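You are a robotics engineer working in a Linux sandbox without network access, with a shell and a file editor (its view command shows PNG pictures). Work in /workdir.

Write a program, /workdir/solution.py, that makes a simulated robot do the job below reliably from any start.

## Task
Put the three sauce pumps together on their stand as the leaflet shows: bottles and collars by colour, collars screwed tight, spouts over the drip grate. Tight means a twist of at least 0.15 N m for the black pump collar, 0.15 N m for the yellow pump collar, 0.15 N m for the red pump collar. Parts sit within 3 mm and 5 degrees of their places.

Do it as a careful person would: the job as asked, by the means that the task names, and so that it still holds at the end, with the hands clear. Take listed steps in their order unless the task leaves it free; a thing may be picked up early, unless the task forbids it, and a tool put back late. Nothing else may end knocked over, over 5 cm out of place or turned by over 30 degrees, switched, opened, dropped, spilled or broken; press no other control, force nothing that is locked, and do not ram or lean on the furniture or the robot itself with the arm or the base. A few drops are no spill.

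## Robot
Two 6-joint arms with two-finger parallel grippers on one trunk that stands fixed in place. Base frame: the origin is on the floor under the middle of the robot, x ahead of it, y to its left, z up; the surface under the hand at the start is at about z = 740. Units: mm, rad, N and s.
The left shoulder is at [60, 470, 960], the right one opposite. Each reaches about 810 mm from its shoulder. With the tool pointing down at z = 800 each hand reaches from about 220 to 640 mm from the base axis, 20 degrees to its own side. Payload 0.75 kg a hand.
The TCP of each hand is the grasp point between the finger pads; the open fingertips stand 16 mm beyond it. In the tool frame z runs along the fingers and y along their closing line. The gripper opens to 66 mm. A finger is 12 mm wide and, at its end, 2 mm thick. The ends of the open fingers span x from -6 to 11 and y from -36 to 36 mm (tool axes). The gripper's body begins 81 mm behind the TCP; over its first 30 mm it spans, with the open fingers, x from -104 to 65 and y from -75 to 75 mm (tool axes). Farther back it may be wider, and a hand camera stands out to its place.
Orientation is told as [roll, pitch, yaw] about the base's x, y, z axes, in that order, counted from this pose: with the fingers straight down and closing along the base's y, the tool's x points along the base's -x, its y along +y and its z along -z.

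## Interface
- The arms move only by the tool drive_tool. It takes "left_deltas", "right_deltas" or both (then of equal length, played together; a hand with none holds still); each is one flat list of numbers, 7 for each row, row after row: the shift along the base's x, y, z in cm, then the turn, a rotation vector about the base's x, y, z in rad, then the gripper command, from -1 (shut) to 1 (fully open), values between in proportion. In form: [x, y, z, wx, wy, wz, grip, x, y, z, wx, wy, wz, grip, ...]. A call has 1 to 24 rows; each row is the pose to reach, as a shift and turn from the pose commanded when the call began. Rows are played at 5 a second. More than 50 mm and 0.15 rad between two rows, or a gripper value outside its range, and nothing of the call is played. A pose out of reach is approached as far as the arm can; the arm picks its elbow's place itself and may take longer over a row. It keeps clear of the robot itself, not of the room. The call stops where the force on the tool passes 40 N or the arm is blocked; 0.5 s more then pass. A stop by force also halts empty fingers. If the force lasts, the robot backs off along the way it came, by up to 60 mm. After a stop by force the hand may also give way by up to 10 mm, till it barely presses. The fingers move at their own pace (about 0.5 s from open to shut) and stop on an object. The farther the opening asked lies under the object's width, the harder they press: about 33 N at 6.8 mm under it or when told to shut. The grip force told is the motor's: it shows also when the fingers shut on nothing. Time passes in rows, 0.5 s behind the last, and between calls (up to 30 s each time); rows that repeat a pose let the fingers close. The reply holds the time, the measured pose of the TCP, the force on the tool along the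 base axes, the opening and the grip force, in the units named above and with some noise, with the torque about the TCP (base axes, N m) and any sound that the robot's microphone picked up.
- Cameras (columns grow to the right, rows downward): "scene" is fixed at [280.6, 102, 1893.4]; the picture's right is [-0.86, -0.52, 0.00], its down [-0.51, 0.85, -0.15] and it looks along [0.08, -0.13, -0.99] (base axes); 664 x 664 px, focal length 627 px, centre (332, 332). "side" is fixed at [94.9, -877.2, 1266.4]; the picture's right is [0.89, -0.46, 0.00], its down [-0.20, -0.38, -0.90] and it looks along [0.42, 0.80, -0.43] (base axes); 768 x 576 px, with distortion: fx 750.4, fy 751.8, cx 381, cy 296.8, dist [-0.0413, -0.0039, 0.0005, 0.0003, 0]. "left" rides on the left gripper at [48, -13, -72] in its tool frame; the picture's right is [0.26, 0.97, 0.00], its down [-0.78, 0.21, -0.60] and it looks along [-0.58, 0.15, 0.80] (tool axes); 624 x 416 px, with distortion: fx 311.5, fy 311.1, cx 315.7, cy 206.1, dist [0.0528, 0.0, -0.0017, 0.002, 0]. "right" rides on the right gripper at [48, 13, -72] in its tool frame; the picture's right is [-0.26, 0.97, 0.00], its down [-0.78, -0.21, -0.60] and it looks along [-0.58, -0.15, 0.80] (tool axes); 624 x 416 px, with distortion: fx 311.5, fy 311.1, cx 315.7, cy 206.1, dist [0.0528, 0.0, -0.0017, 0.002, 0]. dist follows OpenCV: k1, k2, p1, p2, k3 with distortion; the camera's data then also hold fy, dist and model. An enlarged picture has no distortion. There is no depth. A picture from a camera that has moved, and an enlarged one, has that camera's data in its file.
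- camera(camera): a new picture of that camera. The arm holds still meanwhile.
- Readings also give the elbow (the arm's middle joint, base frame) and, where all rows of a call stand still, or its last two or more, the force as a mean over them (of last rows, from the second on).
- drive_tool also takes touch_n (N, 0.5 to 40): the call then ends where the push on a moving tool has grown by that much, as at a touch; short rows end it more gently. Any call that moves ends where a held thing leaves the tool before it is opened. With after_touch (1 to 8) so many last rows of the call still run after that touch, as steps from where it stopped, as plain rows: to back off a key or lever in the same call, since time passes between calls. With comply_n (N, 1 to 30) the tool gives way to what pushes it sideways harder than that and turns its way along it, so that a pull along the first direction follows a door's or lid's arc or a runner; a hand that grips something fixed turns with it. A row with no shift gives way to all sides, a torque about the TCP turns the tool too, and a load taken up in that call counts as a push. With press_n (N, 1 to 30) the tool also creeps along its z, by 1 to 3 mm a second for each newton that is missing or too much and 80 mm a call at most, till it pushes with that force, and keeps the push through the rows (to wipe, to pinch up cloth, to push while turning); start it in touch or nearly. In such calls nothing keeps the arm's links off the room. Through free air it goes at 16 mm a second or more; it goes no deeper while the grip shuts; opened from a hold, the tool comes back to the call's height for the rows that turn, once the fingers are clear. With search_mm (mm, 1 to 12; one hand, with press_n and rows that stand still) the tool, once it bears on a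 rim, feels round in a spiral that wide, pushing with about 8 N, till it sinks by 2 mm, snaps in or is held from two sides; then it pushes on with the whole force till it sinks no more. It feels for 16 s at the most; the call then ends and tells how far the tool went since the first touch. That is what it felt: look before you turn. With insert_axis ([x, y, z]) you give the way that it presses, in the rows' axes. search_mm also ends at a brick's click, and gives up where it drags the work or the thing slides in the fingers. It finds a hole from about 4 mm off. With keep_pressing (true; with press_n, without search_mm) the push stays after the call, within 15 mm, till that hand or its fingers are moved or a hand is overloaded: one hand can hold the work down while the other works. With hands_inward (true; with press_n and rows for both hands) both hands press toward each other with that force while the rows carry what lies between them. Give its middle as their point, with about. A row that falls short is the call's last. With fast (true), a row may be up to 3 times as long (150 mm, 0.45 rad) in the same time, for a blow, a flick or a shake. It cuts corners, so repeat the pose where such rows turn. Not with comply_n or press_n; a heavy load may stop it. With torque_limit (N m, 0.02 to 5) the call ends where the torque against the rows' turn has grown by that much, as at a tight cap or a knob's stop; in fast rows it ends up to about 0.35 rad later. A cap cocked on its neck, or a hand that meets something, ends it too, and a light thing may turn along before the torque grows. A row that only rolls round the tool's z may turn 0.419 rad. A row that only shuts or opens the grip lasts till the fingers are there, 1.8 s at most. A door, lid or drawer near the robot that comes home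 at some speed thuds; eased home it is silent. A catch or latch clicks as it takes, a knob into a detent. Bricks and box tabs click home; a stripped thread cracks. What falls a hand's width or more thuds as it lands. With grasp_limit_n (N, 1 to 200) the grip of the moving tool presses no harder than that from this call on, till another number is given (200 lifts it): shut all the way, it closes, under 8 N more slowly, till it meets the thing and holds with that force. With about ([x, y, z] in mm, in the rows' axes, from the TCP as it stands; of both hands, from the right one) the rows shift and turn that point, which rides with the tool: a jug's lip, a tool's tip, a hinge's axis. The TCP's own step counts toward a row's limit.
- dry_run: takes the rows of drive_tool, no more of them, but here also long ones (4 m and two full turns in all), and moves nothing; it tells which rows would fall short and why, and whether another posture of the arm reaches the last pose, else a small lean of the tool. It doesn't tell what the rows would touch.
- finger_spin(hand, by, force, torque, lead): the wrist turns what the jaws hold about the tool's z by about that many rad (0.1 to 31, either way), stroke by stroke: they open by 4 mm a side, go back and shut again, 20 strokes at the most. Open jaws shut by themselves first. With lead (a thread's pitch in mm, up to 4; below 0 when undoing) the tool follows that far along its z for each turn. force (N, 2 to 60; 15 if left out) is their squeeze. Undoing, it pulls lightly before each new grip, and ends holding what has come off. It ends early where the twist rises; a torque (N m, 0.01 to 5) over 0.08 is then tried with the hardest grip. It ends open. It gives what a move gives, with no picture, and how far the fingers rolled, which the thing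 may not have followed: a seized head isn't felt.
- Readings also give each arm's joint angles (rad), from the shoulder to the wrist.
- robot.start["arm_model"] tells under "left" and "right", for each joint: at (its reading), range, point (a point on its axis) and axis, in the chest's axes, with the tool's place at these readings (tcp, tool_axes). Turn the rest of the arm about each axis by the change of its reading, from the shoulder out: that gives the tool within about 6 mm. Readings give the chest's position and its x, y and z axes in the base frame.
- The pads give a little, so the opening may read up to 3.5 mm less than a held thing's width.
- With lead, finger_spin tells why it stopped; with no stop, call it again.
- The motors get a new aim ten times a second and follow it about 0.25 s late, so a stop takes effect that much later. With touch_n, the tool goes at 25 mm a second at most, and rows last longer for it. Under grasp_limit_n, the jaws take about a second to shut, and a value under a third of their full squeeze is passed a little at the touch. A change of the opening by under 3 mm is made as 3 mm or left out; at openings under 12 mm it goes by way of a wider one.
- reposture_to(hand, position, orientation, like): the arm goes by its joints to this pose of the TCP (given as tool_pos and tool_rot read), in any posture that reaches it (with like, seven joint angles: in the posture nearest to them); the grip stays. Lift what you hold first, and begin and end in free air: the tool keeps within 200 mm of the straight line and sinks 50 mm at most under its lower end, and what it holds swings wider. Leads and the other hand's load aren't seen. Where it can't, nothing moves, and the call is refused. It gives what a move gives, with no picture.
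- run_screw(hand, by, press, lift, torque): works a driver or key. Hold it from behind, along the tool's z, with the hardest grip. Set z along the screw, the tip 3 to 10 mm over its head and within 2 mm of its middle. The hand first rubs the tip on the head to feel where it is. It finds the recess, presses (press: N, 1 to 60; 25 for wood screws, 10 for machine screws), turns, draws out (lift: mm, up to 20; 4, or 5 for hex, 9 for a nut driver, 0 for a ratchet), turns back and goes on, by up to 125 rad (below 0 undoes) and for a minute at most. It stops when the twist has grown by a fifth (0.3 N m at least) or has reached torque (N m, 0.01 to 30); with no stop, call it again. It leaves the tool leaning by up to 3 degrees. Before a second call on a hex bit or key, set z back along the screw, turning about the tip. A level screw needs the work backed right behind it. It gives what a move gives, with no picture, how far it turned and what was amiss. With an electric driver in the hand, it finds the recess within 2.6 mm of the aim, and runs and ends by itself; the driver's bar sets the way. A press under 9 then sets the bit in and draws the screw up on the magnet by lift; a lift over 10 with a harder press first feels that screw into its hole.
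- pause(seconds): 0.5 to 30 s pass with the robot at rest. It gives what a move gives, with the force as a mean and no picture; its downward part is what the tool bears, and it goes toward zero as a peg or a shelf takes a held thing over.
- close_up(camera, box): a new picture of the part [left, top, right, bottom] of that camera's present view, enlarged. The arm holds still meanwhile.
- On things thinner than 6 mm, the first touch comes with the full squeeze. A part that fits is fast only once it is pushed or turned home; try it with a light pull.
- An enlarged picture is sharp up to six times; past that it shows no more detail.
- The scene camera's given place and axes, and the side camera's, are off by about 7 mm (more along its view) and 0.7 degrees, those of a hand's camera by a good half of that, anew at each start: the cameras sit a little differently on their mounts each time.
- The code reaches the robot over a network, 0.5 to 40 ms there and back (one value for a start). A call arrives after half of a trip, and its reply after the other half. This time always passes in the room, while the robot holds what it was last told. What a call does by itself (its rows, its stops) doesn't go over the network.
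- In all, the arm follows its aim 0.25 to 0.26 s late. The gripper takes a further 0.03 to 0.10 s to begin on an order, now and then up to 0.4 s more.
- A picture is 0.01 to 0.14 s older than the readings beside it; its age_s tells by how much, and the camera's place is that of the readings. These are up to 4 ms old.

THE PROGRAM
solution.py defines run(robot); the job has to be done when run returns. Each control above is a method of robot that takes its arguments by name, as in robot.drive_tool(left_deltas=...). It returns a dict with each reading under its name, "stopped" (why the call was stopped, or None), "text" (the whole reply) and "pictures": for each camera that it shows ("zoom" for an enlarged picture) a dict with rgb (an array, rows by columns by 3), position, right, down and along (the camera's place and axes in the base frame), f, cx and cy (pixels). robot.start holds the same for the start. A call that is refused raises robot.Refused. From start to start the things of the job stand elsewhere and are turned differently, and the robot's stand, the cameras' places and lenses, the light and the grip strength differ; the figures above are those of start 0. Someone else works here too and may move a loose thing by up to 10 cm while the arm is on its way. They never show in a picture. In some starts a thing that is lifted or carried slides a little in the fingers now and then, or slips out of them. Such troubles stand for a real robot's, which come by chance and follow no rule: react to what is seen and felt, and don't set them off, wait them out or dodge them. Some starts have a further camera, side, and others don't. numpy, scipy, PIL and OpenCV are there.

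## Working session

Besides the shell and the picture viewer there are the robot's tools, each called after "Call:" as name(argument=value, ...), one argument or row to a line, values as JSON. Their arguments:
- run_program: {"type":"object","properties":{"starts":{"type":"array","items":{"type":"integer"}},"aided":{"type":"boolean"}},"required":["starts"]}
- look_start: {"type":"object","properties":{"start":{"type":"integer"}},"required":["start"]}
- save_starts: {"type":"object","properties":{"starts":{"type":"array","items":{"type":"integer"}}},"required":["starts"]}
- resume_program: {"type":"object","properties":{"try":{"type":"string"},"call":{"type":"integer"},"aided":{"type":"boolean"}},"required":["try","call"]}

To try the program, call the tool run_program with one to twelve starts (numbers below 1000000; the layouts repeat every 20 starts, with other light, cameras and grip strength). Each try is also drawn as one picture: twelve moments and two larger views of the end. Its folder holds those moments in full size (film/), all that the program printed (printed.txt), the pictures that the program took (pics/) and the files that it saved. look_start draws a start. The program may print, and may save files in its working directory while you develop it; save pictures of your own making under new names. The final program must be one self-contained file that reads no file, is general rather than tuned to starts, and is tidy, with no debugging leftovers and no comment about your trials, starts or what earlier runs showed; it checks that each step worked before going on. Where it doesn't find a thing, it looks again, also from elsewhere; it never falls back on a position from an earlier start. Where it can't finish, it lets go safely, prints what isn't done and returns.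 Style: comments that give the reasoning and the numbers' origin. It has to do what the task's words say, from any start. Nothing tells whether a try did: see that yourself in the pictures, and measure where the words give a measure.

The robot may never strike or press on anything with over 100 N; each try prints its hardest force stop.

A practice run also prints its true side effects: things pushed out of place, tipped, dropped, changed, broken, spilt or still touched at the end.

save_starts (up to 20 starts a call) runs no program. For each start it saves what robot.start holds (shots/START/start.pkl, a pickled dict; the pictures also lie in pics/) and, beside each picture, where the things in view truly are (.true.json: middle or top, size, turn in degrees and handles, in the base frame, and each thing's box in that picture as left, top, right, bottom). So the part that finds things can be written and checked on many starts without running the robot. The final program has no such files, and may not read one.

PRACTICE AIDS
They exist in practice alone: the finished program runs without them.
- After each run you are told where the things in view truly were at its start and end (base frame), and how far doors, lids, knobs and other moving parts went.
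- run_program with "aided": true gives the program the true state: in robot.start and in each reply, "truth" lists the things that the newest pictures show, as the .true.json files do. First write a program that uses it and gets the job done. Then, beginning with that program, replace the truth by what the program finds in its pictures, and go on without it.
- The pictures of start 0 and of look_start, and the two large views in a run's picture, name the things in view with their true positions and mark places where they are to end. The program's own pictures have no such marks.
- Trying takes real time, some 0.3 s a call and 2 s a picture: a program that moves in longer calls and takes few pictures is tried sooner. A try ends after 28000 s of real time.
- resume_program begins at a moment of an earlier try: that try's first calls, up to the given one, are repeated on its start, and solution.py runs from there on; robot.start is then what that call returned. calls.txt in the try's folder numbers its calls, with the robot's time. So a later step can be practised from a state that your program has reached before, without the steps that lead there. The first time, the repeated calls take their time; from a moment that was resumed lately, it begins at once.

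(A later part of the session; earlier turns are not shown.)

```bash
cd /workdir && cat src/f_world.py src/g_planning.py
```

```text
# ---------------------------------------------------------------------------
# What lies where, as the scene camera shows it
# ---------------------------------------------------------------------------

# Rectangles of the table (lowest and highest x, y). A thing is first sought on the side on which
# it is laid out, or near where it was last seen, and then everywhere.
EVERYWHERE = np.array([[220.0, -600.0], [860.0, 640.0]])
MIDDLE, LEFT, RIGHT = np.array([[[340, -140], [640, 200]], [[270, 60], [830, 580]], [[240, -520], [800, 40]]], float)
FLOOR = Shape([block((-200, 1), (-900, 900), (-1, 0))])  # what shows beyond the table's front edge


class Thing:
    def __init__(self, kind, tint, zone):
        self.kind, self.shape, self.tint, self.zone = kind, kind.shape, tint, zone
        self.name = f"{tint} {kind.name}" if kind in (BOTTLE, COLLAR) else kind.name
        self.T = None       # its pose; None while it is not found
        self.guesses = []   # other poses that the picture would allow
        self.score = 0.0    # how well the scene camera's picture fits; 0 if the pose is not from there
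        self.pump = None    # the colour of the pump that it is part of
        self.fitted = False
        self.done = False   # a fitted collar is yet to be screwed down, and a head to be turned
        self.turned = 0.0   # by how much it has been screwed

    @property
    def middle(self):
        return apply(self.T, self.shape.middle)

    def lose(self):
        """It is to be sought anew, first within the 10 cm or so that it may have been moved."""
        self.zone = np.clip(self.middle[:2] + [[-130], [130]], *EVERYWHERE)
        self.T, self.fitted, self.done = None, False, False

    def loose_at(self, T):
        self.T, self.guesses, self.score, self.fitted, self.done = T, [T], 0.0, False, False


def levelled(kind, T):
    """A lying round thing's turn about its own axis is chosen so that its x is level."""
    level = np.cross(Z, T[:3, 2])
    return T if kind.symmetry or norm(level) < 0.3 else pose(T[:3, 3], frame(T[:3, 2], level))


def upright(shape, T):
    """A pose that is nearly upright, made so; None for any other."""
    return stepped(shape, T, np.r_[0, 0, 0, np.cross(T[:3, 2], Z)]) if T[2, 2] > 0.97 else None


class World:
    def __init__(self, scene, leaflet):
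        self.scene = scene
        self.leaflet, self.stand = Thing(LEAFLET, "any", None), Thing(STAND, "any", MIDDLE)
        self.rack, self.board = Thing(RACK, "wood", RIGHT), Thing(BOARD, "wood", LEFT)
        self.leaflet.T = leaflet
        self.parts = [Thing(GUTTER, "black", LEFT), Thing(GRATE, "grey", LEFT),
                      *[Thing(kind, colour, LEFT) for kind in (BOTTLE, COLLAR) for colour in POCKETS],
                      *[Thing(kind, tint, RIGHT) for kind, tint in ((BARREL, "grey"), (HEAD, "any"), (SPRING, "any")) for _ in POCKETS]]
        self.things = [self.leaflet, self.stand, self.rack, self.board, *self.parts]
        self.front = None  # a pose on the table's front edge, with x onto the table
        self.doubted = []  # kinds and places at which a close look has not found them

    def shapes(self, *but):
        return [(thing.shape, thing.T) for thing in self.things if thing.T is not None and thing not in but]

    def fitted(self, kind, pump=None):
        return next((part for part in self.parts if part.fitted and part.kind is kind and part.pump == pump), None)

    def seat(self, kind, pump):
        return self.stand.T @ pose([*POCKETS.get(pump, (0, GUTTER_Y)), kind.seat])

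    def doubts(self, kind, point):
        return sum(each is kind and norm((place - point)[:2]) < 12 for each, place in self.doubted)

    def in_sight(self, point):
        return self.scene.whole.inside(self.scene.whole.pixels(point), 45)

    def in_rack(self, T):
        """Whether a thing stands in one of the rack's holes, which go down to its board."""
        if self.rack.T is None or abs(T[2, 2]) < 0.98:
            return False
        holes = apply(self.rack.T, [(x, y, 0) for x, *_ in _rails for y in (-85, 0, 85)])
        return norm((holes - T[:3, 3])[:, :2], axis=1).min() < 9

    def rested(self, thing, T, eye):
        """One picture does not tell the height: T slid along the line of sight to the lowest
        place where the thing is clear of the table and of what is fixed on it."""
        ray = apply(T, thing.shape.middle) - eye
        ray = ray / ray[2]
        T = shifted(T, ray * (TABLE - apply(T, thing.shape.corners)[:, 2].min()))
        if thing not in self.parts:
            return T
        if thing.kind in (BARREL, HEAD, SPRING) and self.in_rack(T):
            return shifted(T, ray * 8)
        fixed = self.shapes(self.leaflet, *[part for part in self.parts if not part.fitted])
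        for lift in range(0, 170, 2):
            if clearance([(thing.shape, shifted(T, ray * lift))], fixed, 0) > -1.2:
                return shifted(T, ray * lift)
        return T

    def judged(self, view, thing, T):
        """How well a pose explains the picture's edges and colours; 0.35 and more is good."""
        part = view.around(apply(T, thing.shape.middle), thing.shape.radius + 8)
        off_colour = 1 - part.tinted(thing.tint, part.pixels(apply(T, thing.shape.core))).mean()
        return part.evidence(thing.shape, T, self.shapes(thing)) - 0.4 * off_colour

    def refined(self, view, thing, T):
        tilt = 0.001 if thing not in self.parts else 0.02 if thing.shape.radius > 100 else 0.18
        spread = freedom([2.5, 2.5, 0.01], [tilt, tilt, min(4 / thing.shape.radius, 0.6)])
        return self.rested(thing, fit(thing.shape, self.rested(thing, T, view.eye), [view], spread, self.shapes(thing)), view.eye)

    def find_front(self, view):
        """The table's front edge: the straight line before the boards with the clearest step in colour."""
        boards = np.array([thing.T[:3, 3] for thing in (self.board, self.rack)])
        turn = heading(boards[0] - boards[1]) - np.pi / 2
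        lines = [pose(boards.mean(0) - rz(turn + a) @ X * out, rz(turn + a)) for a in np.arange(-0.15, 0.15, 0.005) for out in range(170, 260, 2)]
        sides = block((-2.5, 2.5), np.arange(-440, 440, 20), [0]).reshape(2, -1, 3)
        u, v = np.clip(view.pixels([apply(T, sides) for T in lines]), 0, view.size - 1).astype(int).T
        colours = np.log(view.rgb[v, u] + 25.0)
        self.front = lines[norm(colours[:, 0] - colours[:, 1], axis=-1).mean(0).argmax()]

    def account(self, views):
        """Tell the views which edges belong to what has been found, or to the floor."""
        for view in views:
            view.known = self.shapes(self.leaflet, *self.parts)
            view.covered = self.shapes(self.stand, self.rack, self.board) + [(FLOOR, self.front)] * (self.front is not None) + view.blockers

    def spots(self, view, thing, zone, rests):
        """The likeliest places in a rectangle, best first."""
        counts = np.ceil((zone[1] - zone[0]) / (300 if thing.shape.radius > 60 else 200)).astype(int)
        cell, found = (zone[1] - zone[0]) / counts, []
        for index in np.ndindex(*counts):
            found += spot(view, thing.kind, thing.tint, rests, zone[0] + cell * np.add(index, 0.5), cell.max() / 2, 6)
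        return [T for _, T in sorted(found, key=lambda f: -f[0])]

    def fresh(self, view, thing, poses):
        """Those of the poses that are not on a thing found, a place doubted twice, or one just given."""
        places = []
        for T in poses:
            middle, core = apply(T, thing.shape.middle), apply(T, thing.shape.core)
            if self.doubts(thing.kind, middle) < 2 and all(norm((middle - place)[:2]) > 12 for place in places):
                beneath = view.on_plane(view.pixels(core), Z * (TABLE - 20))
                if hidden(beneath, view.eye, view.covered).mean() < 0.3:
                    places.append(middle)
                    yield T

    def find(self, views, things, zone, rests, enough):
        """Give these like things the best places in the zone, one after the other."""
        fine, rough = views[0], views[int(things[0].shape.radius > 60)]
        self.account(views)
        spots = self.spots(rough, things[0], zone, rests)
        for thing in things:
            kind = thing.kind
            guesses = [self.refined(fine, thing, T) for T in itertools.islice(self.fresh(fine, thing, spots), 3)]
            scores = [self.judged(fine, thing, T) for T in guesses]
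            if max(scores, default=0) < 0.6 * enough:
                return
            guesses, scores = [guesses[np.argmax(scores)]], [max(scores)]
            if thing in self.parts:
                # The place is sure sooner than the way it lies, so the other ways are tried there.
                ways = spot(rough, kind, thing.tint, [*kind.rests, *kind.odd_rests * int(scores[0] < 0.55)],
                            apply(guesses[0], kind.shape.middle)[:2], min(0.6 * kind.shape.radius + 4, 36), 1)
                guesses += [self.refined(fine, thing, T) for _, T in sorted(ways, key=lambda f: -f[0])[:5]]
                scores += [self.judged(fine, thing, T) for T in guesses[1:]]
            if max(scores) < enough:
                return
            thing.score, thing.guesses = max(scores), [guesses[k] for k in np.argsort(scores)[::-1] if scores[k] > 0.6 * max(scores)]
            thing.T = levelled(kind, thing.guesses[0])
            if self.front is None and self.board.T is not None and self.rack.T is not None:
                self.find_front(views[1])
            self.account(views)

    def seek(self, views, things):
        for everywhere, odd, enough in ((False, False, 0.3), (False, True, 0.25), (True, False, 0.3), (True, True, 0.2)):
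            for _, group in itertools.groupby(things, lambda thing: (thing.kind, thing.tint)):
                lost = [thing for thing in group if thing.T is None]
                if lost:
                    zones, kind = np.vstack([thing.zone for thing in lost]), lost[0].kind
                    self.find(views, lost, EVERYWHERE if everywhere else np.array([zones.min(0), zones.max(0)]),
                              [*kind.rests, *kind.odd_rests * odd], enough if kind.odd_rests else 0.2)

    def survey(self, pictures, but=()):
        """Check that each thing is where it was, and seek those that are not."""
        views = [from_above(pictures, EVERYWHERE[0] - 30, EVERYWHERE[1] + 30, scale) for scale in (2.0, 1.0)]
        stand, loose = self.stand, [thing for thing in self.things[2:] if not thing.fitted and thing not in but]
        for thing in loose:
            if thing.T is not None and thing.score and self.judged(views[0], thing, thing.guesses[0]) < 0.7 * thing.score:
                thing.lose()
        if stand.T is None or self.judged(views[0], stand, self.refined(views[0], stand, stand.T)) < 0.25:
            self.seek_stand(views)
        self.seek(views, loose)

    def seek_stand(self, views):
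        """What is fitted goes along with it."""
        before, riders = self.stand.T, {part: part.T for part in self.parts if part.fitted}
        for thing in (self.stand, *riders):
            thing.T = None
        self.seek(views, [self.stand])
        found = self.stand.T is not None
        self.stand.T = self.stand.T if found else before
        for part, T in riders.items():
            part.T = self.stand.T @ inverse(before) @ T
        if not found:
            raise Trouble("the stand is not in sight")


# ---------------------------------------------------------------------------
# Choosing grasps, viewpoints and ways that keep clear of everything
# ---------------------------------------------------------------------------

APPROACH = 45.0  # the straight way in to a grasp and out of it


@dataclasses.dataclass
class Plan:
    arm: Arm
    thing: Thing
    grasp: np.ndarray   # the tool's pose in the thing's frame
    width: float
    opening: float      # on the way in
    target: np.ndarray  # the thing's pose at the end
    cost: float


def lowest(shape, T):
    return (T[..., 2, None, :3] * shape.corners).sum(-1).min(-1) + T[..., 2, 3]


def effort(arm, tools, *nearby):
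    """What tool poses cost: strain, tilt, and a closing line that is not level. It is infinite
    where the hand would be on the table, or the arm could not go on to the nearby poses."""
    q = posture(arm.base, tools)
    cost = strain(q) + 0.5 * np.arccos(np.clip(-tools[..., 2, 2], -1, 1)) ** 2 + 3 * np.abs(tools[..., 2, 1])
    good = lowest(PALM, tools) > TABLE + 10
    for others in nearby:
        p = posture(arm.base, others)
        good &= workable(p) & (np.abs(p - q).max(-1) < 0.9)
    return np.where(good, cost, np.inf)


class Planner:
    def __init__(self, world, arms):
        self.world, self.arms = world, arms

    def other(self, arm):
        return next(a for a in self.arms.values() if a is not arm)

    def hand_fits(self, arm, tool, opening, obstacles, margin=1.0):
        """The fingers may come as near as margin; the rest of the arm, which nothing watches, 8 mm."""
        forearm = links(arm.base, posture(arm.base, tool))[0]
        return (clearance(fingers(tool, opening), obstacles, margin) >= margin
                and clearance([(PALM, tool), (ARM_TUBE, forearm)], obstacles, 8) >= 8)

    def opening_for(self, arm, thing, T, tool, width):
        """The widest opening at which the hand gets in to this grasp; None if there is none, or
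        if the closing fingers would meet something else first."""
        around, own = self.world.shapes(thing), [(thing.shape, T)]
        if thing.kind is STAND:  # its pockets are no part of its shape
            own = []
        if not self.hand_fits(arm, tool, width, around):
            return None
        for spare in (10, 7, 4.5):
            opening = min(width + 2 * spare, OPEN)
            if all(self.hand_fits(arm, backed(tool, back), opening, around + own) for back in (0, 12, 28, APPROACH)):
                return opening
        return None

    def room_at(self, arm, thing, target, grasp, width):
        """Whether the hand can set the thing down there, open and draw back."""
        around, tool = self.world.shapes(thing), target @ grasp
        return (self.hand_fits(arm, tool, min(width + 8, OPEN), around)
                and all(self.hand_fits(arm, T, min(width + 8, OPEN), around)
                        for T in (backed(tool, 20), backed(tool, APPROACH), shifted(tool, Z * APPROACH))))

    def pick_costs(self, arm, kind, T):
        tools = T @ kind.grasps[0]
        return effort(arm, tools, backed(tools, APPROACH), shifted(tools, Z * APPROACH)) + kind.grasps[2]

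    def place_costs(self, arm, grasps, targets, lift):
        tools = targets @ grasps[:, None]
        return effort(arm, tools, backed(tools, APPROACH), shifted(tools, Z * lift))

    def plan(self, thing, targets, lift=APPROACH, extra=0.0, start=None, arms=None):
        """The cheapest way to take a thing and bring it to one of these poses from lift above;
        extra is a cost for each of them. None if there is no way."""
        kind, start = thing.kind, thing.T if start is None else start
        grasps, widths, _ = kind.grasps
        options = []
        for arm in arms or self.arms.values():
            picks = self.pick_costs(arm, kind, start)
            chosen = np.argsort(picks)[:min(np.isfinite(picks).sum(), 500)]
            costs = picks[chosen, None] + self.place_costs(arm, grasps[chosen], targets, lift) + extra
            options += [(costs[i, k], arm, chosen[i], k) for i in range(len(chosen))
                        for k in np.argsort(costs[i])[:8] if costs[i, k] < np.inf]
        openings, best, checks = {}, None, 0
        for cost, arm, g, k in sorted(options, key=lambda option: option[0]):
            if (best and cost > best.cost) or checks > 700:
                break
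            if (arm, g) not in openings:
                openings[arm, g] = self.opening_for(arm, thing, start, start @ grasps[g], widths[g])
                checks += 1
            if (opening := openings[arm, g]) is None:
                continue
            cost += 0.12 * (min(widths[g] + 20, OPEN) - opening)
            if not best or cost < best.cost:
                checks += 1
                if self.room_at(arm, thing, targets[k], grasps[g], widths[g]):
                    best = Plan(arm, thing, grasps[g], widths[g], opening, targets[k], cost)
        return best

    def free_places(self, thing, keep_out=()):
        """Places on the bare table with room to set a thing down and take it up again, nearest first."""
        room = Shape([lathe((0, thing.shape.radius + 25), (30, thing.shape.radius + 25))])
        obstacles = [*self.world.shapes(thing), *keep_out]
        places = [self.world.front @ pose([x + thing.shape.radius, y, 0]) for x in range(45, 420, 35) for y in range(-665, 700, 35)]
        places.sort(key=lambda T: norm(T[:3, 3] - thing.middle))
        return (T[:2, 3] for T in places if np.all((T[:2, 3] > EVERYWHERE[0] + 50) & (T[:2, 3] < EVERYWHERE[1] - 50))
                and self.world.in_sight(T[:3, 3]) and clearance([(room, T)], obstacles, 0, 0) >= 0)

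    def stops(self, thing, rests, keep_out=()):
        """Poses in which a thing can be left on the table."""
        places = []
        for place in self.free_places(thing, keep_out):
            if all(norm(place - taken) > 100 for taken in places):
                places.append(place)
        if not places:
            raise Trouble(f"there is no room to set the {thing.name} down")
        return np.array([shifted(levelled(thing.kind, T), Z * 2) for place in places[:10] for up in rests
                         for T in resting(thing.kind, up, place, rad(30), True)])

    def best_target(self, arm, targets, lift, extra=0.0):
        """Which of these poses the hand best brings its load to as it is held; None if it can to none."""
        costs = self.place_costs(arm, arm.grasp[None], targets, lift)[0] + extra
        return next((targets[k] for k in np.argsort(costs) if costs[k] < np.inf
                     and self.room_at(arm, arm.load, targets[k], arm.grasp, arm.width)), None)

    def plan_by_table(self, thing, targets, lift, keep_out=()):
        """A way to set a thing down on the table so that it can then be brought to one of the
        targets. Where there is none, or there are no targets, it is set down to be easy to take."""
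        kind = thing.kind
        stops = self.stops(thing, kind.rests[:kind.flat], keep_out)
        picks = {arm: np.array([self.pick_costs(arm, kind, T) for T in stops]) for arm in self.arms.values()}
        farness = norm(stops[:, :3, 3] - thing.middle, axis=1) / 1000
        if targets is not None:
            extra = farness + np.min([(costs + self.place_costs(arm, kind.grasps[0], targets, lift).min(1)).min(1)
                                      for arm, costs in picks.items()], 0)
            for _ in range(6):
                plan = self.plan(thing, stops, extra=extra)
                if plan is None:
                    break
                if self.plan(thing, targets, lift, start=shifted(plan.target, Z * -2)):
                    return plan
                extra[np.abs(stops - plan.target).sum((1, 2)).argmin()] = np.inf
        # A thing that is upside down is best laid on its side, from where it can be stood up.
        return self.plan(thing, stops, extra=farness + np.min([costs.min(1) for costs in picks.values()], 0) - stops[:, 2, 2])

    def viewpoint(self, arm, marks, distance, slant, across=None, but=None):
        """A posture from which the hand's camera sees most of these points, from about this distance
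        and angle from the vertical, and if it can, at right angles to the direction across."""
        point, beside = marks.mean(0), self.other(arm).body() * (across is not None)
        loads = [a.load for a in self.arms.values()]
        obstacles, screens = self.world.shapes(*loads), self.world.shapes(*loads, but) + beside[:4]
        options = list(itertools.product((1, 1.25, 1.6, 2.1), np.arange(0.1, 1.4, 0.16), np.arange(0, 6.2, 0.26), (-0.7, 0, 0.7)))
        sights = np.array([rz(bearing) @ ry(-lean) @ -Z for _, lean, bearing, _ in options])
        # The point is put 0.3 rad above the picture's middle, clear of the fingers.
        tools = np.array([pose(point - sight * distance * far, frame(sight, np.cross(sight, Z)) @ rz(roll) @ rx(-0.3))
                          for sight, (far, _, _, roll) in zip(sights, options)]) @ inverse(arm.mount)
        q = posture(arm.base, tools)
        far, lean = np.transpose(options)[:2]
        costs = strain(q) + 1.5 * far + 1.5 * np.abs(lean - slant) + 0.25 * np.abs(q - arm.q).max(1)
        if across is not None:
            costs += 2.5 * (sights @ across) ** 2
        best = None, np.inf
        for k in np.argsort(np.nan_to_num(costs, nan=np.inf))[:700]:
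            if not costs[k] < best[1]:
                break
            cost = costs[k] + 5 * hidden(marks, (tools[k] @ arm.mount)[:3, 3], screens).mean()
            if cost < best[1] and clearance(arm.body(q[k]), obstacles, 25) >= 25 and clearance(arm.body(q[k]), beside, 60) >= 60:
                best = q[k], cost
        return best

    def route(self, arm, q, obstacles):
        """Corners of a clear way to a posture: straight if it can be, else lifted by the shoulder,
        else folded in between. It keeps 20 mm from everything, or failing that, as much as it can."""
        ends, tight = [arm.q, q], []
        margins = [clearance(arm.body(end), obstacles, 20) for end in ends]
        for rank, (level, fold) in enumerate([*itertools.product((0, 800, 860, 920, 980), [0]), *itertools.product((0, 860, 980), (0.5, 1))]):
            lows = [min(lowest(shape, T) for shape, T in arm.body(end)[1:]) for end in ends]
            first, last = (end - np.eye(6)[1] * min(max(level - low, 0) / norm(forward(0, end)[:2, 3]), 0.8) for end, low in zip(ends, lows))
            corners = [first, *[end + fold * (parked(arm.hand) - end) * [0, 1, 1, 0, 0, 0] for end in (first, last) if fold], last, q]
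            path = along([arm.q, *corners])
            way = np.cumsum(norm(np.diff([forward(0, p)[:3, 3] for p in path], axis=0, prepend=[forward(0, arm.q)[:3, 3]]), axis=1))
            # Near its ends the way cannot be wider than they are.
            needed = np.minimum(20, np.minimum(margins[0] + 0.2 * way, margins[1] + 0.2 * (way[-1] - way)) - 2)
            gaps = np.array([clearance(arm.body(p), obstacles, least) for p, least in zip(path, needed)])
            if np.all(gaps >= needed):
                return corners
            if gaps.min() > min(*margins, 8) - 4:
                tight.append(((needed - gaps).sum() + rank, corners))
        return min(tight, key=lambda option: option[0])[1] if tight else None

    def travel(self, arm, q):
        """Go to a posture, after parking the other arm if it is in the way."""
        other = self.other(arm)
        corners = self.route(arm, q, self.world.shapes(arm.load))
        if corners is None:
            raise Trouble(f"no clear way for the {arm.hand} arm")
        if any(clearance(arm.body(p), other.body(), 35, 0) < 35 for p in along([arm.q, *corners])):
            if other.load:
                corners = self.route(arm, q, self.world.shapes(arm.load, other.load) + other.body())
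            else:
                self.park(other)
        if corners is None:
            raise Trouble(f"no way for the {arm.hand} arm past the other")
        arm.make_sure()
        arm.follow(corners)

    def park(self, *arms):
        """Where no way is clear by the model, the arm is lifted first."""
        moves = {}
        for arm in arms:
            if np.abs(arm.q - parked(arm.hand)).max() > 0.1:
                corners = self.route(arm, parked(arm.hand), self.world.shapes(arm.load) + self.other(arm).body())
                moves[arm] = corners or [arm.q - np.eye(6)[1] * 0.4, parked(arm.hand)]
        if moves:
            follow_together(moves)


def along(corners):
    """Joint vectors between these corners, so close that no part of the hand moves more than 25 mm."""
    reach = np.array([650, 650, 500, 220, 220, 120])
    return [q for a, b in zip(corners, corners[1:]) for q in np.linspace(a, b, 2 + int(norm((b - a) * reach) / 25))[1:]]
```

```bash
cd /workdir && cat src/h_handling.py
```

```text
# ---------------------------------------------------------------------------
# Finding, taking and setting down loose things
# ---------------------------------------------------------------------------

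def note(*words):
    pass


def show(name, pictures, shapes):
    pass


def checkpoint(job, name, **extra):
    pass


SPIN_REACH = 580.0  # from the shoulder's axis; the kinematics give 595 mm for a hand straight over a neck


def looseness(kind, T, shift, tilt):
    """The spread of a pose. A round thing's turn about its axis does not show."""
    spread = freedom(shift, 0)
    spread[3:, 3:] = T[:3, :3] * tilt * [1, 1, bool(kind.symmetry)]
    return spread


def untwisted(kind, T, like):
    """A round thing's pose, with the turn about its axis taken from another."""
    return T if kind.symmetry else pose(T[:3, 3], frame(T[:3, 2], like[:3, 0]))


class Handler:
    def __init__(self, robot):
        self.robot = robot
        self.arms = {hand: Arm(robot, hand) for hand in SIDE}
        self.scene = SceneCamera(robot)
        self.world = self.planner = None

    def prepare(self):
        follow_together({arm: [parked(hand)] for hand, arm in self.arms.items()})
        calibration = Calibration(self.scene, self.arms)
        calibration.run()
        self.world = World(self.scene, calibration.leaflet())
        self.planner = Planner(self.world, self.arms)
        follow_together({arm: [parked(hand)] for hand, arm in self.arms.items()})

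    def take_stock(self):
        """Find everything. The leaflet leaves the hands' heights open by a few mm; the stand's block settles them."""
        self.survey()
        for arm in self.arms.values():
            self.look_at(self.world.stand, [arm])
            arm.base_at_stand = arm.base

    def survey(self):
        self.planner.park(*self.arms.values())
        self.world.survey(self.scene.tiles(*EVERYWHERE), [arm.load for arm in self.arms.values()])
        note("survey", " ".join(f"{t.name}:{'-' if t.T is None else round(float(t.score), 2)}" for t in self.world.things[1:] if not t.fitted))

    def look_around(self, thing):
        """Seek a thing that the scene camera does not show with the hands' cameras, field by field."""
        world, kind = self.world, thing.kind
        fields = [np.array([x, y, TABLE]) for x in (320, 520, 720) for y in range(-500, 600, 200)]
        for field in sorted(fields, key=lambda field: norm(field[:2] - thing.zone.mean(0))):
            arm = self.arms["left" if field[1] > 0 else "right"]
            q, _ = self.planner.viewpoint(arm, field + block((-70, 70), (-70, 70), [10]), 280, 0.3)
            if q is not None:
                self.planner.travel(arm, q)
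                views = [from_above([picture], field[:2] - 230, field[:2] + 230, scale) for picture in [arm.picture(field, 140)] for scale in (2.0, 1.0)]
                world.find(views, [thing], field[:2] + [[-110], [110]], [*kind.rests, *kind.odd_rests], 0.33)
                note("look around", field, thing.T is not None and (thing.middle, thing.score))
                if thing.T is not None:
                    thing.score = 0.0
                    return
        world.doubted.clear()
        raise Trouble(f"no {thing.name} is in sight")

    def examine(self, arm, thing, guesses, earlier=()):
        """Fit a loose thing to a picture of the hand's camera, together with earlier ones."""
        world, kind, shape = self.world, thing.kind, thing.kind.landmark
        picture = arm.picture(thing.middle, shape.radius + 18)
        others = world.shapes(thing) + self.planner.other(arm).body()
        shift, fits = 2.0 if earlier else 4.0, []
        # One view tells tilt and height poorly, so standing flat on its support is the
        # favoured explanation; a tilted pose must explain a sixth more of the edges.
        flats = [world.rested(thing, T, self.scene.whole.eye) for guess in guesses if (T := upright(shape, guess)) is not None]
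        starts = [(T, 1.0, 0.003, 1.0) for T in flats[:1]] + [(T, 2.0, min(5 / shape.radius, 0.16), 0.85) for T in guesses * (kind is not STAND)]
        for guess, height, tilt, favour in starts:
            spread = freedom([shift, shift, height * (3 if kind is STAND else 1)], [tilt, tilt, min(4 / shape.radius, 0.16)])
            T = fit(shape, guess, [picture], spread, others)
            fits.append((favour * picture.evidence(shape, T, others), T, spread))
        score, T, spread = max(fits, key=lambda f: f[0])
        note("examine", thing.name, len(flats[:1]), np.array([f[0] for f in fits]), gap(thing.T, T) * [1, 1, 1, 57, 57, 57])
        show("examine", [picture], [(shape, T)])
        if score < 0.22:
            world.doubted.append((kind, thing.middle))
            if kind is not STAND:
                thing.lose()
            raise Trouble(f"the {thing.name} is not where it was seen")
        if earlier:
            T = polish(shape, T, [picture, *earlier], spread, others, doubt=0.8)
            note("  both", gap(thing.T, T) * [1, 1, 1, 57, 57, 57])
        # The hand's frame is tied to the scene camera's here, so that what lies around is
        # where the hand expects it: the thing is put on that camera's line of sight, and at rest.
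        there = world.rested(thing, shifted(T, thing.middle - apply(T, thing.shape.middle)), self.scene.whole.eye)
        off = (there - T)[:3, 3] * [1, 1, 1 if kind is STAND else 0.4]
        if thing.score and norm(arm.base + off - SHOULDER[arm.hand]) < 9:
            arm.base, T = arm.base + off, shifted(T, off)
            picture.move(pose(off))
        note("  base", arm.base - SHOULDER[arm.hand])
        thing.T, thing.guesses = levelled(kind, T), [T]
        return picture

    def look_at(self, thing, arms):
        shape = thing.kind.landmark
        marks = apply(thing.T, shape.core[:12])
        slant = (0.6, 0.2, 0.9)[self.world.doubts(thing.kind, thing.middle) % 3]
        views = [(*self.planner.viewpoint(arm, marks, 130 + shape.radius, slant, but=thing), arm) for arm in arms]
        q, _, arm = min(views, key=lambda view: view[1])
        if q is None:
            raise Trouble(f"no hand can get a close look at the {thing.name}")
        self.planner.travel(arm, q)
        return self.examine(arm, thing, thing.guesses)

    def take(self, plan, picture):
        arm, thing, planner = plan.arm, plan.thing, self.planner
        tool = thing.T @ plan.grasp
        note("take", thing.name, arm.hand, "cost", round(plan.cost, 2), "tool", tool[:3, 3], tool[:3, 2], "grasp", plan.grasp[:3, 3], plan.opening)
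        arm.opening = plan.opening
        planner.travel(arm, posture(arm.base, backed(tool, APPROACH)))
        before = thing.T
        self.examine(arm, thing, [before], [picture] * (picture.hand == arm.hand))
        if angle(before[:3, 2], thing.T[:3, 2]) > 0.2:
            raise Trouble(f"the {thing.name} lies otherwise than it seemed")
        thing.T = untwisted(thing.kind, thing.T, before)
        tool = thing.T @ plan.grasp
        arm.straight(backed(tool, 14), pace=0.4)
        arm.close_in(tool, TIP, tool[:3, 2], stride=3)
        note("  miss", gap(arm.tool, tool))
        arm.grip(0)
        note("  width", arm.width, "of", plan.width)
        thing.score = 0.0
        if not plan.width - 4.5 < arm.width < plan.width + 2.5:
            raise Trouble(f"the fingers shut to {arm.width} mm on the {thing.name}, not to {plan.width}")
        # Closing has drawn the thing into the middle between the fingers.
        aside = (inverse(arm.tool) @ tool)[1, 3]
        arm.load, arm.grasp = thing, inverse(thing.T) @ arm.tool @ pose(Y * aside)

    def lift(self, arm):
        """Straight up, till what the hand holds is clear of what it lay in."""
        around = self.world.shapes(arm.load)
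        height = next((h for h in APPROACH + 10 * np.arange(10)
                       if clearance([(arm.load.shape, shifted(arm.carried, Z * h))], around, 6) >= 6), APPROACH)
        if path := arm.line(shifted(arm.tool, Z * height)):
            arm.follow(path, pace=0.4)
        else:
            arm.rise(height)

    def let_go(self, arm, sweep=False):
        """Open where the arm rests, so that it does not spring on, and draw back. In a sweep the
        thing, loose between the fingers, is pushed to both sides, and drops off a rim that it rests on."""
        thing, lead = arm.load, arm.lead
        if norm(lead[:2]) > 5 or lead[2] < -5:
            arm.nudge(np.r_[-lead[:2], max(-lead[2] - 2, 0), 0, 0, 0], rows=2)
        thing.loose_at(arm.carried)
        arm.load = None
        arm.grip(min(arm.width + (6 if sweep else 10), OPEN), grasp_limit_n=200)
        if sweep:
            across = unit(arm.tool[:3, 1] * [1, 1, 0])
            arm.nudge(np.zeros(6), then=[across * s for s in (3, 6, 6, 3, 0, -3, -6, -6, -3, 0, 1)])
        self.draw_back(arm)

    def draw_back(self, arm):
        if path := arm.line(backed(arm.tool, APPROACH)) or arm.line(backed(arm.tool, 20)):
            arm.follow(path, pace=0.4)

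    def set_down(self, arm, target):
        """It may roll or tip over once it is let go, so it is found anew."""
        part = arm.load
        self.planner.travel(arm, posture(arm.base, shifted(target, Z * APPROACH) @ arm.grasp))
        arm.straight(shifted(target, Z * 10) @ arm.grasp, pace=0.4)
        arm.close_in(shifted(target, Z * -4) @ arm.grasp, stride=3, touch=6)
        self.let_go(arm)
        part.lose()
        self.survey()

    def put_aside(self, arm):
        """Set the load down on the table: flat if the hand can, else as it is held."""
        part = arm.load
        part.T = arm.carried
        for rests in part.kind.rests[:part.kind.flat], [part.T[2, :3]]:
            stops = self.planner.stops(part, rests)
            target = self.planner.best_target(arm, stops, APPROACH, norm(stops[:, :3, 3] - part.middle, axis=1) / 1000)
            if target is not None:
                return self.set_down(arm, target)
        raise Trouble(f"the {part.name} cannot be set down as it is held")

    def regrasp(self, part, targets, lift, keep_out=(), picture=None):
        picture = picture or self.look_at(part, self.arms.values())
        plan = self.planner.plan_by_table(part, targets, lift, keep_out)
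        if plan is None:
            raise Trouble(f"no hand can take the {part.name} as it lies")
        self.take(plan, picture)
        self.lift(plan.arm)
        self.set_down(plan.arm, plan.target)

    # -- the stand -----------------------------------------------------------

    def reach_to_necks(self, T):
        necks = apply(T, [(*at, 0) for at in POCKETS.values()])
        return np.min([norm((necks - arm.base)[:, :2], axis=1) for arm in self.arms.values()], 0).max()

    def corridor(self, T):
        start = self.world.stand.T
        return [(STAND.shape, nudged(start, gap(start, T) * share)) for share in np.linspace(0.2, 1, 5)]

    def stand_place(self):
        """Where to draw the stand, and the parts that lie in its way. Each neck must come under a
        hand that points straight down, for only so can a collar be spun. The nearer, the less
        turned and the easier to reach, the better."""
        world, places, options = self.world, [], []
        for dx, dy, turn in itertools.product(np.arange(0, -200, -10), np.arange(-90, 91, 10), (0, -0.1, 0.1, -0.2, 0.2)):
            T = nudged(world.stand.T, [dx, dy, 0, 0, 0, turn])
            reach, overhang = self.reach_to_necks(T), -apply(inverse(world.front) @ T, STAND.shape.corners)[:, 0].min()
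            if reach < SPIN_REACH - 8 and overhang < 10:
                places.append((np.hypot(dx, dy) / 100 + 3 * abs(turn) + max(reach - 555, 0) / 25, T))
        for cost, T in sorted(places, key=lambda place: place[0]):
            if len(options) < 60 and clearance([(STAND.shape, shifted(T, Z))], world.shapes(world.stand, *world.parts), 8, 0) >= 8:
                blockers = [part for part in world.parts if part.T is not None and not part.fitted
                            and clearance([(part.shape, part.T)], self.corridor(T), 12, 0) < 12]
                options.append((cost + 1.5 * len(blockers), T, blockers))
        if not options:
            raise Trouble("there is no room for the stand within the hands' reach")
        return min(options, key=lambda option: option[0])[1:]

    def place_stand(self):
        """The stand is too heavy to lift, but slides when it is drawn by a wall between its pockets."""
        world, stand = self.world, self.world.stand
        if self.reach_to_necks(stand.T) < SPIN_REACH:
            return
        T, blockers = self.stand_place()
        note("stand to", T[:3, 3], gap(stand.T, T), self.reach_to_necks(T), [b.name for b in blockers])
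        for part in blockers:
            if part.T is not None:
                self.regrasp(part, None, 0, self.corridor(T))
        plan = self.planner.plan(stand, T[None])
        if plan is None:
            raise Trouble("no hand can draw the stand nearer")
        picture = self.look_at(stand, [plan.arm])
        self.take(plan, picture)
        arm = plan.arm
        goal = pose([*T[:2, 3], arm.carried[2, 3]], T[:3, :3]) @ arm.grasp
        arm.straight(goal, pace=0.3)
        for _ in range(3):  # the soft arm stays behind its command by what it takes to draw the stand
            if norm(gap(arm.tool, goal)[:2]) > 4:
                arm.nudge(gap(arm.tool, goal) * [1, 1, 0, 0, 0, 0.5], rows=3)
        note("  drawn", gap(arm.tool, goal))
        self.let_go(arm)
        stand.lose()
        self.survey()
        note("stand at", stand.T[:3, 3], heading(stand.T[:3, 0]), self.reach_to_necks(stand.T))
        if self.reach_to_necks(stand.T) > SPIN_REACH:
            raise Trouble("the stand has not come near enough")
```

```bash
cd /workdir && cat src/i_fitting.py
```

```text
# ---------------------------------------------------------------------------
# Fitting the parts. The clearances are about half a millimetre, so the held
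# part and its opening are seen together by both hands' cameras, from two sides.
# ---------------------------------------------------------------------------

def seated(kind, T, seat):
    """Whether a pose is the seat, as far as pictures tell. Whatever rests on a rim instead stands
    4 mm higher or more. A collar need only lie on its neck, to be screwed down."""
    foot = kind.shape.corners[kind.shape.corners[:, 2] < 3]
    rise = (apply(T, foot) - apply(seat, foot))[:, 2].max()
    aside = norm((apply(T, Z * kind.mouth) - apply(seat, Z * kind.mouth))[:2])
    note("  seated", round(rise, 1), round(aside, 1))
    return aside < 4.5 and -5 < rise < (THREAD + 11 if kind is COLLAR else 3 if kind in (GUTTER, GRATE) else 4)


class Fitter(Handler):
    def hosts(self, kind, pump):
        """What a part goes into; the first is the easier to see."""
        world = self.world
        below = {GUTTER: [], GRATE: [GUTTER], BOTTLE: [], BARREL: [BOTTLE], SPRING: [BOTTLE, BARREL],
                 COLLAR: [BOTTLE], HEAD: [BOTTLE, COLLAR]}[kind]
        return [world.stand] * (BOTTLE not in below) + [world.fitted(k, pump) for k in below]

    def targets(self, kind, pump):
        """The highest poses in which the part may be let go."""
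        poses = shifted(self.world.seat(kind, pump) @ kind.turns(free=kind is HEAD), Z * (kind.mouth - kind.entry))
        if kind is HEAD:
            heads = [(part.shape, part.T) for part in self.world.parts if part.fitted and part.kind is HEAD]
            poses = poses[[clearance([(kind.shape, shifted(T, Z * -10))], heads, 8) >= 8 for T in poses]]
        return poses

    def in_the_way(self, looker, *but):
        """All that may hide something from this hand's camera, except its own fingers."""
        loads = [arm.load for arm in self.arms.values()]
        held = [(arm.load.shape, arm.carried) for arm in self.arms.values() if arm.load and arm.load not in but]
        return self.world.shapes(*loads, *but) + held + self.planner.other(looker).body()[:4]

    def registered(self, looker, hosts, mouth, point, half):
        """A picture, moved along with the arm that took it so that the hosts are where it shows
        them; None if it does not show them. The cameras point up to a degree off; that turn is
        kept for the next picture from nearly the same posture."""
        picture = looker.picture(point, half)
        q, R = looker.aim
        moved = min(np.abs(looker.q - q).max() / 0.3, 1) ** 0.5
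        picture.move(turn_about(mouth, R if moved < 1 else np.eye(3)))
        for host in hosts:
            shape, others, first = host.kind.landmark, self.in_the_way(looker, host), host is hosts[0]
            if first:
                T = fit(shape, host.T, [picture], freedom(0.5 + 2.5 * moved, 0.002 + 0.01 * moved), others)
            else:
                T = polish(shape, host.T, [picture], freedom([0.5, 0.5, 0.2], 0.0005), others, (1.0, 0.7, 0.5, 0.4))
            score, M = picture.agreement(shape, T, others), host.T @ inverse(T)
            note("  register", looker.hand, host.name, round(score, 2), apply(M, mouth) - mouth, rotvec(M[:3, :3]) * 57)
            if first and score < 0.25:
                show("unregistered", [picture], [(shape, T)])
                return None
            if score >= 0.25:
                picture.move(M)
                looker.base = looker.base + apply(M, mouth) - mouth
        looker.base_at_stand = looker.base
        looker.aim = looker.q, picture.T[:3, :3] @ (looker.tool @ looker.mount)[:3, :3].T
        return picture

    def locate(self, part, guess, lookers, hosts, mouth, point, half, shift, tilt):
        """The part's pose relative to its hosts, as the cameras show it, and how well it fits.
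        lookers are arms, each with the posture to look from (None: as it stands)."""
        pictures = []
        for looker, q in sorted(lookers, key=lambda view: view[1] is not None and norm(view[0].q - view[1])):
            if q is not None and np.abs(looker.q - q).max() > 0.1:
                self.planner.travel(looker, q)
            if picture := self.registered(looker, hosts, mouth, point, half):
                pictures.append((looker, picture))
        if not pictures:
            raise Trouble(f"the {hosts[0].name} is not where it was")
        guess = guess()
        for looker, picture in pictures:
            # The gutter's shape is solid, and would hide the grate that lies in it.
            picture.blockers += self.in_the_way(looker, part, *hosts[1:] * (part.kind is GRATE))
        pictures, shape = [picture for _, picture in pictures], part.kind.landmark
        T = untwisted(part.kind, fit(shape, guess, pictures, looseness(part.kind, guess, shift, tilt)), guess)
        scores = np.array([picture.agreement(shape, T) for picture in pictures])
        note("  locate", part.name, scores, gap(guess, T) * [1, 1, 1, 57, 57, 57])
        show("locate", pictures, [(shape, T)] + [(host.kind.landmark, host.T) for host in hosts])
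        return T, scores.max()

    def sight(self, arm, lookers, hosts, seat, slack):
        """Find how the held part stands to the opening that it goes into. If it is not where
        it should be, it may have slid in the fingers, and is sought farther."""
        part = arm.load
        mouth, middle = seat[:3, 3] + Z * part.kind.mouth, apply(arm.carried, part.shape.middle)
        half = max(norm(middle - mouth) / 2 + part.shape.radius * 0.8 + 10, 45) * (1.5 if part.kind is BOTTLE else 1)
        fits = []
        for shift, tilt in (slack, 0.12), (4, 0.15), (7, 0.3):
            fits.append(self.locate(part, lambda: arm.carried, lookers, hosts, mouth, (mouth + middle) / 2, half,
                                    shift, min(shift / part.shape.radius, tilt)))
            T, score = max(fits, key=lambda f: f[1])
            if score > 0.38:
                break
        if score < 0.25:
            raise Trouble(f"the {part.name} is not in the fingers as it was")
        arm.grasp = inverse(T) @ arm.tool
        note("sight", part.name, "to seat", gap(T, seat) * [1, 1, 1, 57, 57, 57])

    def lookers_for(self, arm, hosts, mouth, marks, distance):
        """Two views of these points, as near to a right angle as can be. The holding hand's own is
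        one, if it shows the hosts; under a hand that lies level it does not."""
        observer = self.planner.other(arm)
        lookers, eye = [(arm, None)] * bool(self.registered(arm, hosts, mouth, mouth, 70)), (arm.tool @ arm.mount)[:3, 3]
        for _ in range(2 - len(lookers)):
            q, cost = self.planner.viewpoint(observer, marks, distance, 1.1, unit((mouth - eye) * [1, 1, 0]))
            note("observer", cost)
            if q is not None:
                lookers.append((observer, q))
                eye = (forward(observer.base, q) @ observer.mount)[:3, 3]
        return lookers

    def insert(self, arm, pump):
        world, planner, part = self.world, self.planner, arm.load
        kind, hosts = part.kind, self.hosts(part.kind, pump)
        for each in self.arms.values():
            each.base = each.base_at_stand
        targets = self.targets(kind, pump)
        turns = np.array([angle(T[:3, 0], world.stand.T[:3, 0]) for T in targets])
        target = planner.best_target(arm, targets, kind.entry + 20, 0.2 * turns * (kind is HEAD))
        if target is None:
            raise Trouble(f"the {part.name} cannot be put in as it is held")
        if target[2, 2] < 0:  # a spring's ends are alike, so the lower one is called its foot
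            flip = pose(2 * part.shape.middle, rx(np.pi))
            target, arm.grasp = target @ flip, flip @ arm.grasp
        seat = shifted(target, Z * (kind.entry - kind.mouth))
        over = shifted(seat, Z * kind.mouth)
        planner.travel(arm, posture(arm.base, shifted(over, Z * 20) @ arm.grasp))
        foot = part.shape.corners[part.shape.corners[:, 2] < 3][::3]
        marks = np.vstack([apply(shifted(over, Z * up), foot) for up in (2, 10)])
        lookers = self.lookers_for(arm, hosts, over[:3, 3], marks, 170 + part.shape.radius / 2)
        checkpoint(self, "above", arm=arm.hand, pump=pump, seat=seat, lookers=[(a.hand, q) for a, q in lookers], foot=foot)
        self.put_in(arm, lookers, pump, seat, foot)

    def put_in(self, arm, lookers, pump, seat, foot):
        """Look, close in and go down; a part that lands on the rim is lifted, and it starts over."""
        world, planner, part = self.world, self.planner, arm.load
        kind, hosts = part.kind, self.hosts(part.kind, pump)
        over = shifted(seat, Z * kind.mouth)

        def lower(goal, **options):
            return arm.close_in(goal @ arm.grasp, apply(inverse(arm.grasp), foot.mean(0)), **options)

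        for attempt in range(8):
            self.sight(arm, lookers, hosts, seat, 3 if attempt == 0 else 2)
            miss = gap(arm.carried, shifted(over, Z * 21))
            if norm(miss[:3]) > 5 or norm(miss[3:]) > 0.08:
                arm.straight(shifted(over, Z * 21) @ arm.grasp, pace=0.4)
            lower(shifted(over, Z * (16 if kind in (GUTTER, GRATE) else 12)), stride=4)
            self.sight(arm, lookers, hosts, seat, 1.2)
            if kind in (GUTTER, GRATE):
                self.hook_in(arm, seat, foot)
                break
            # It is let go as low as the fingers can come.
            height = next((h for h in np.arange((THREAD - 1.5) * (kind is COLLAR), kind.mouth - kind.entry) if planner.hand_fits(
                arm, shifted(seat, Z * h) @ arm.grasp, min(arm.width + 8, OPEN), world.shapes(part))), kind.mouth - kind.entry)
            TRACE.clear()
            left = lower(shifted(seat, Z * height), stride=5 if kind is BARREL else 2, touch=kind.mouth - height + 2)
            note("  down", round(left, 1), [(*(t[:3] + Z * (height - kind.mouth)).round(1).tolist(), round(float(t[-1]))) for t in TRACE])
            # A collar goes over the barrel's flange easily, but mostly lands on the rim of the neck.
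            # It is rubbed to and fro till it drops; the bottle's top gives by 3 mm of that.
            for turn in np.arange(6 * (kind is COLLAR)) * np.pi / 2:
                if left > 3:
                    across = rz(turn) @ unit(arm.tool[:3, 1] * [1, 1, 0])
                    arm.nudge(np.zeros(6), then=[across * s for s in (2, 4, 6, 6, 4, 2, 0, -2, -4, -6, -6, -4, -2, 0, 2, 4, 2, 0)])
                    left = lower(shifted(seat, Z * height), stride=1.5, touch=10)
                    note("  rub", round(left, 1), arm.pressing)
            if kind is COLLAR and left <= 3:
                break
            self.sight(arm, lookers, hosts, seat, 1.5)
            depth = kind.mouth - (apply(arm.carried, foot) - apply(seat, foot))[:, 2].mean()
            note("  depth", round(depth, 1), "wanted", kind.mouth - height)
            if depth > kind.entry - 1.7:
                break
            arm.straight(shifted(arm.tool, Z * (22 + max(depth, 0))), pace=0.4)
        else:
            raise Trouble(f"the {part.name} does not go in")
        checkpoint(self, "in", arm=arm.hand, pump=pump, seat=seat, lookers=[(a.hand, q) for a, q in lookers], foot=foot)
        self.let_go(arm, sweep=kind in (GUTTER, GRATE, COLLAR))
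        self.check(part, lookers, pump, seat)

    def hook_in(self, arm, seat, foot):
        """A long part's place is seen well across it but poorly along it. So the end that the
        camera sees goes in first, 4 mm short, and is slid against the end of the opening. A light
        grip lets the part swivel when that end lands, so that it does not bend the wrist aside."""
        kind = arm.load.kind
        ahead = -seat[:3, 0] * np.sign(seat[:3, 0] @ arm.tool[:3, 0])
        across = np.cross(Z, ahead)
        tilted = shifted(turn_about(seat[:3, 3], rotation(across * (kind.mouth + 1.5) / kind.shape.half[0])) @ seat, -4 * ahead)
        arm.close_in(shifted(tilted, Z * (2 * kind.mouth + 3)) @ arm.grasp, stride=1.5)
        note("  hook", gap(arm.carried, tilted) * [1, 1, 1, 57, 57, 57])
        arm.grip(0, grasp_limit_n=5)
        arm.close_in(shifted(tilted, Z * kind.mouth) @ arm.grasp, stride=2, touch=kind.mouth)
        arm.nudge(np.r_[9 * ahead + across * (gap(arm.carried, seat)[:3] @ across), 0, 0, 0], rows=4)
        note("  slid", gap(arm.carried, seat) * [1, 1, 1, 57, 57, 57], arm.width)

    def check(self, part, lookers, pump, seat):
        """Look whether a part that has been let go is in its seat, or still up where it was."""
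        kind, hosts, released = part.kind, self.hosts(part.kind, pump), part.T
        top = apply(seat, part.shape.middle) + Z * part.shape.half[2] * 0.6
        fits = []
        for guess in [shifted(seat, Z * THREAD * (kind is COLLAR))] * (kind is not SPRING) + [released]:
            fits.append(self.locate(part, lambda: guess, lookers, hosts, top, top, max(part.shape.radius + 10, 45),
                                    [1.5, 1.5, 4], 0.15 if kind is COLLAR else min(3 / part.shape.radius, 0.08)))
            T, score = max(fits, key=lambda f: f[1])
            if score > 0.38:
                break
        note("check", part.name, round(score, 2), gap(seat, T) * [1, 1, 1, 57, 57, 57])
        if kind is SPRING and (score < 0.35 or T[2, 3] < seat[2, 3] + 15):  # it has sunk out of these cameras' sight
            T, score = seat, float(self.spring_shows(pump))
        if score < 0.25:
            part.lose()
            raise Trouble(f"the {part.name} has not stayed where it was put")
        part.loose_at(T)
        if not self.accept(part, pump, seat):
            raise Trouble(f"the {part.name} is not down in its place")

    def accept(self, part, pump, seat):
        """Book a part as fitted, if it is in its seat."""
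        if seated(part.kind, part.T, seat):
            part.fitted, part.pump, part.done = True, pump, part.kind not in (COLLAR, HEAD)
            if part.done:
                part.T = min(seat @ part.kind.turns(), key=lambda T: norm(gap(T, part.T)[3:]))
        return part.fitted

    def spring_shows(self, pump):
        """Whether the scene camera sees coils in a barrel's bore, which is otherwise smooth."""
        self.planner.park(*self.arms.values())
        barrel = self.world.fitted(BARREL, pump)
        picture = self.scene.picture(apply(barrel.T, Z * 93), 30)
        flange = Shape([lathe((92.5, 13.5), (93, 13.5))], [ring(93, 6.65)])
        T = fit(flange, barrel.T, [picture], freedom([3, 3, 0.1], 0.001))
        u, v = np.int_(picture.pixels(apply(T, lathe(*[(93, r) for r in np.arange(1, 5.3, 0.4)]))) + 0.5).T
        level = np.log(picture.rgb.mean(2) + 25)
        ridges = cv2.morphologyEx(cv2.GaussianBlur(level, (0, 0), 0.7), cv2.MORPH_TOPHAT, np.ones((7, 7)))[v, u]
        note("  coils", pump, np.percentile(ridges, [50, 75, 90]), (picture.edges[0][v, u] > 3).mean())
        return True

    def fetch(self, kind, pump):
        """Take the handiest part for this place; one that no hand can bring there as it lies is laid down otherwise."""
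        world, planner = self.world, self.planner
        parts = [part for part in world.parts if part.kind is kind and not part.fitted
                 and (kind not in (BOTTLE, COLLAR) or part.tint == pump)]
        if all(part.T is None for part in parts):
            self.look_around(parts[0])
        parts, seat = [part for part in parts if part.T is not None], world.seat(kind, pump)
        # One that has stuck on its way in is in the way of any other.
        parts = [part for part in parts if norm((part.T - seat)[:2, 3]) < 20] or parts
        targets, lift = self.targets(kind, pump), kind.entry + 20
        plans = [planner.plan(part, targets, lift) for part in parts]
        note("plans", [p and (p.arm.hand, round(float(p.cost), 2)) for p in plans])
        part, plan = min(zip(parts, plans), key=lambda pair: pair[1].cost if pair[1] else np.inf)
        picture = self.look_at(part, [plan.arm] if plan else self.arms.values())
        if norm((part.T - seat)[:2, 3]) < 20 and self.accept(part, pump, seat):
            return
        if plan := planner.plan(part, targets, lift):
            self.take(plan, picture)
            self.lift(plan.arm)
        else:
            self.regrasp(part, targets, lift, picture=picture)
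```

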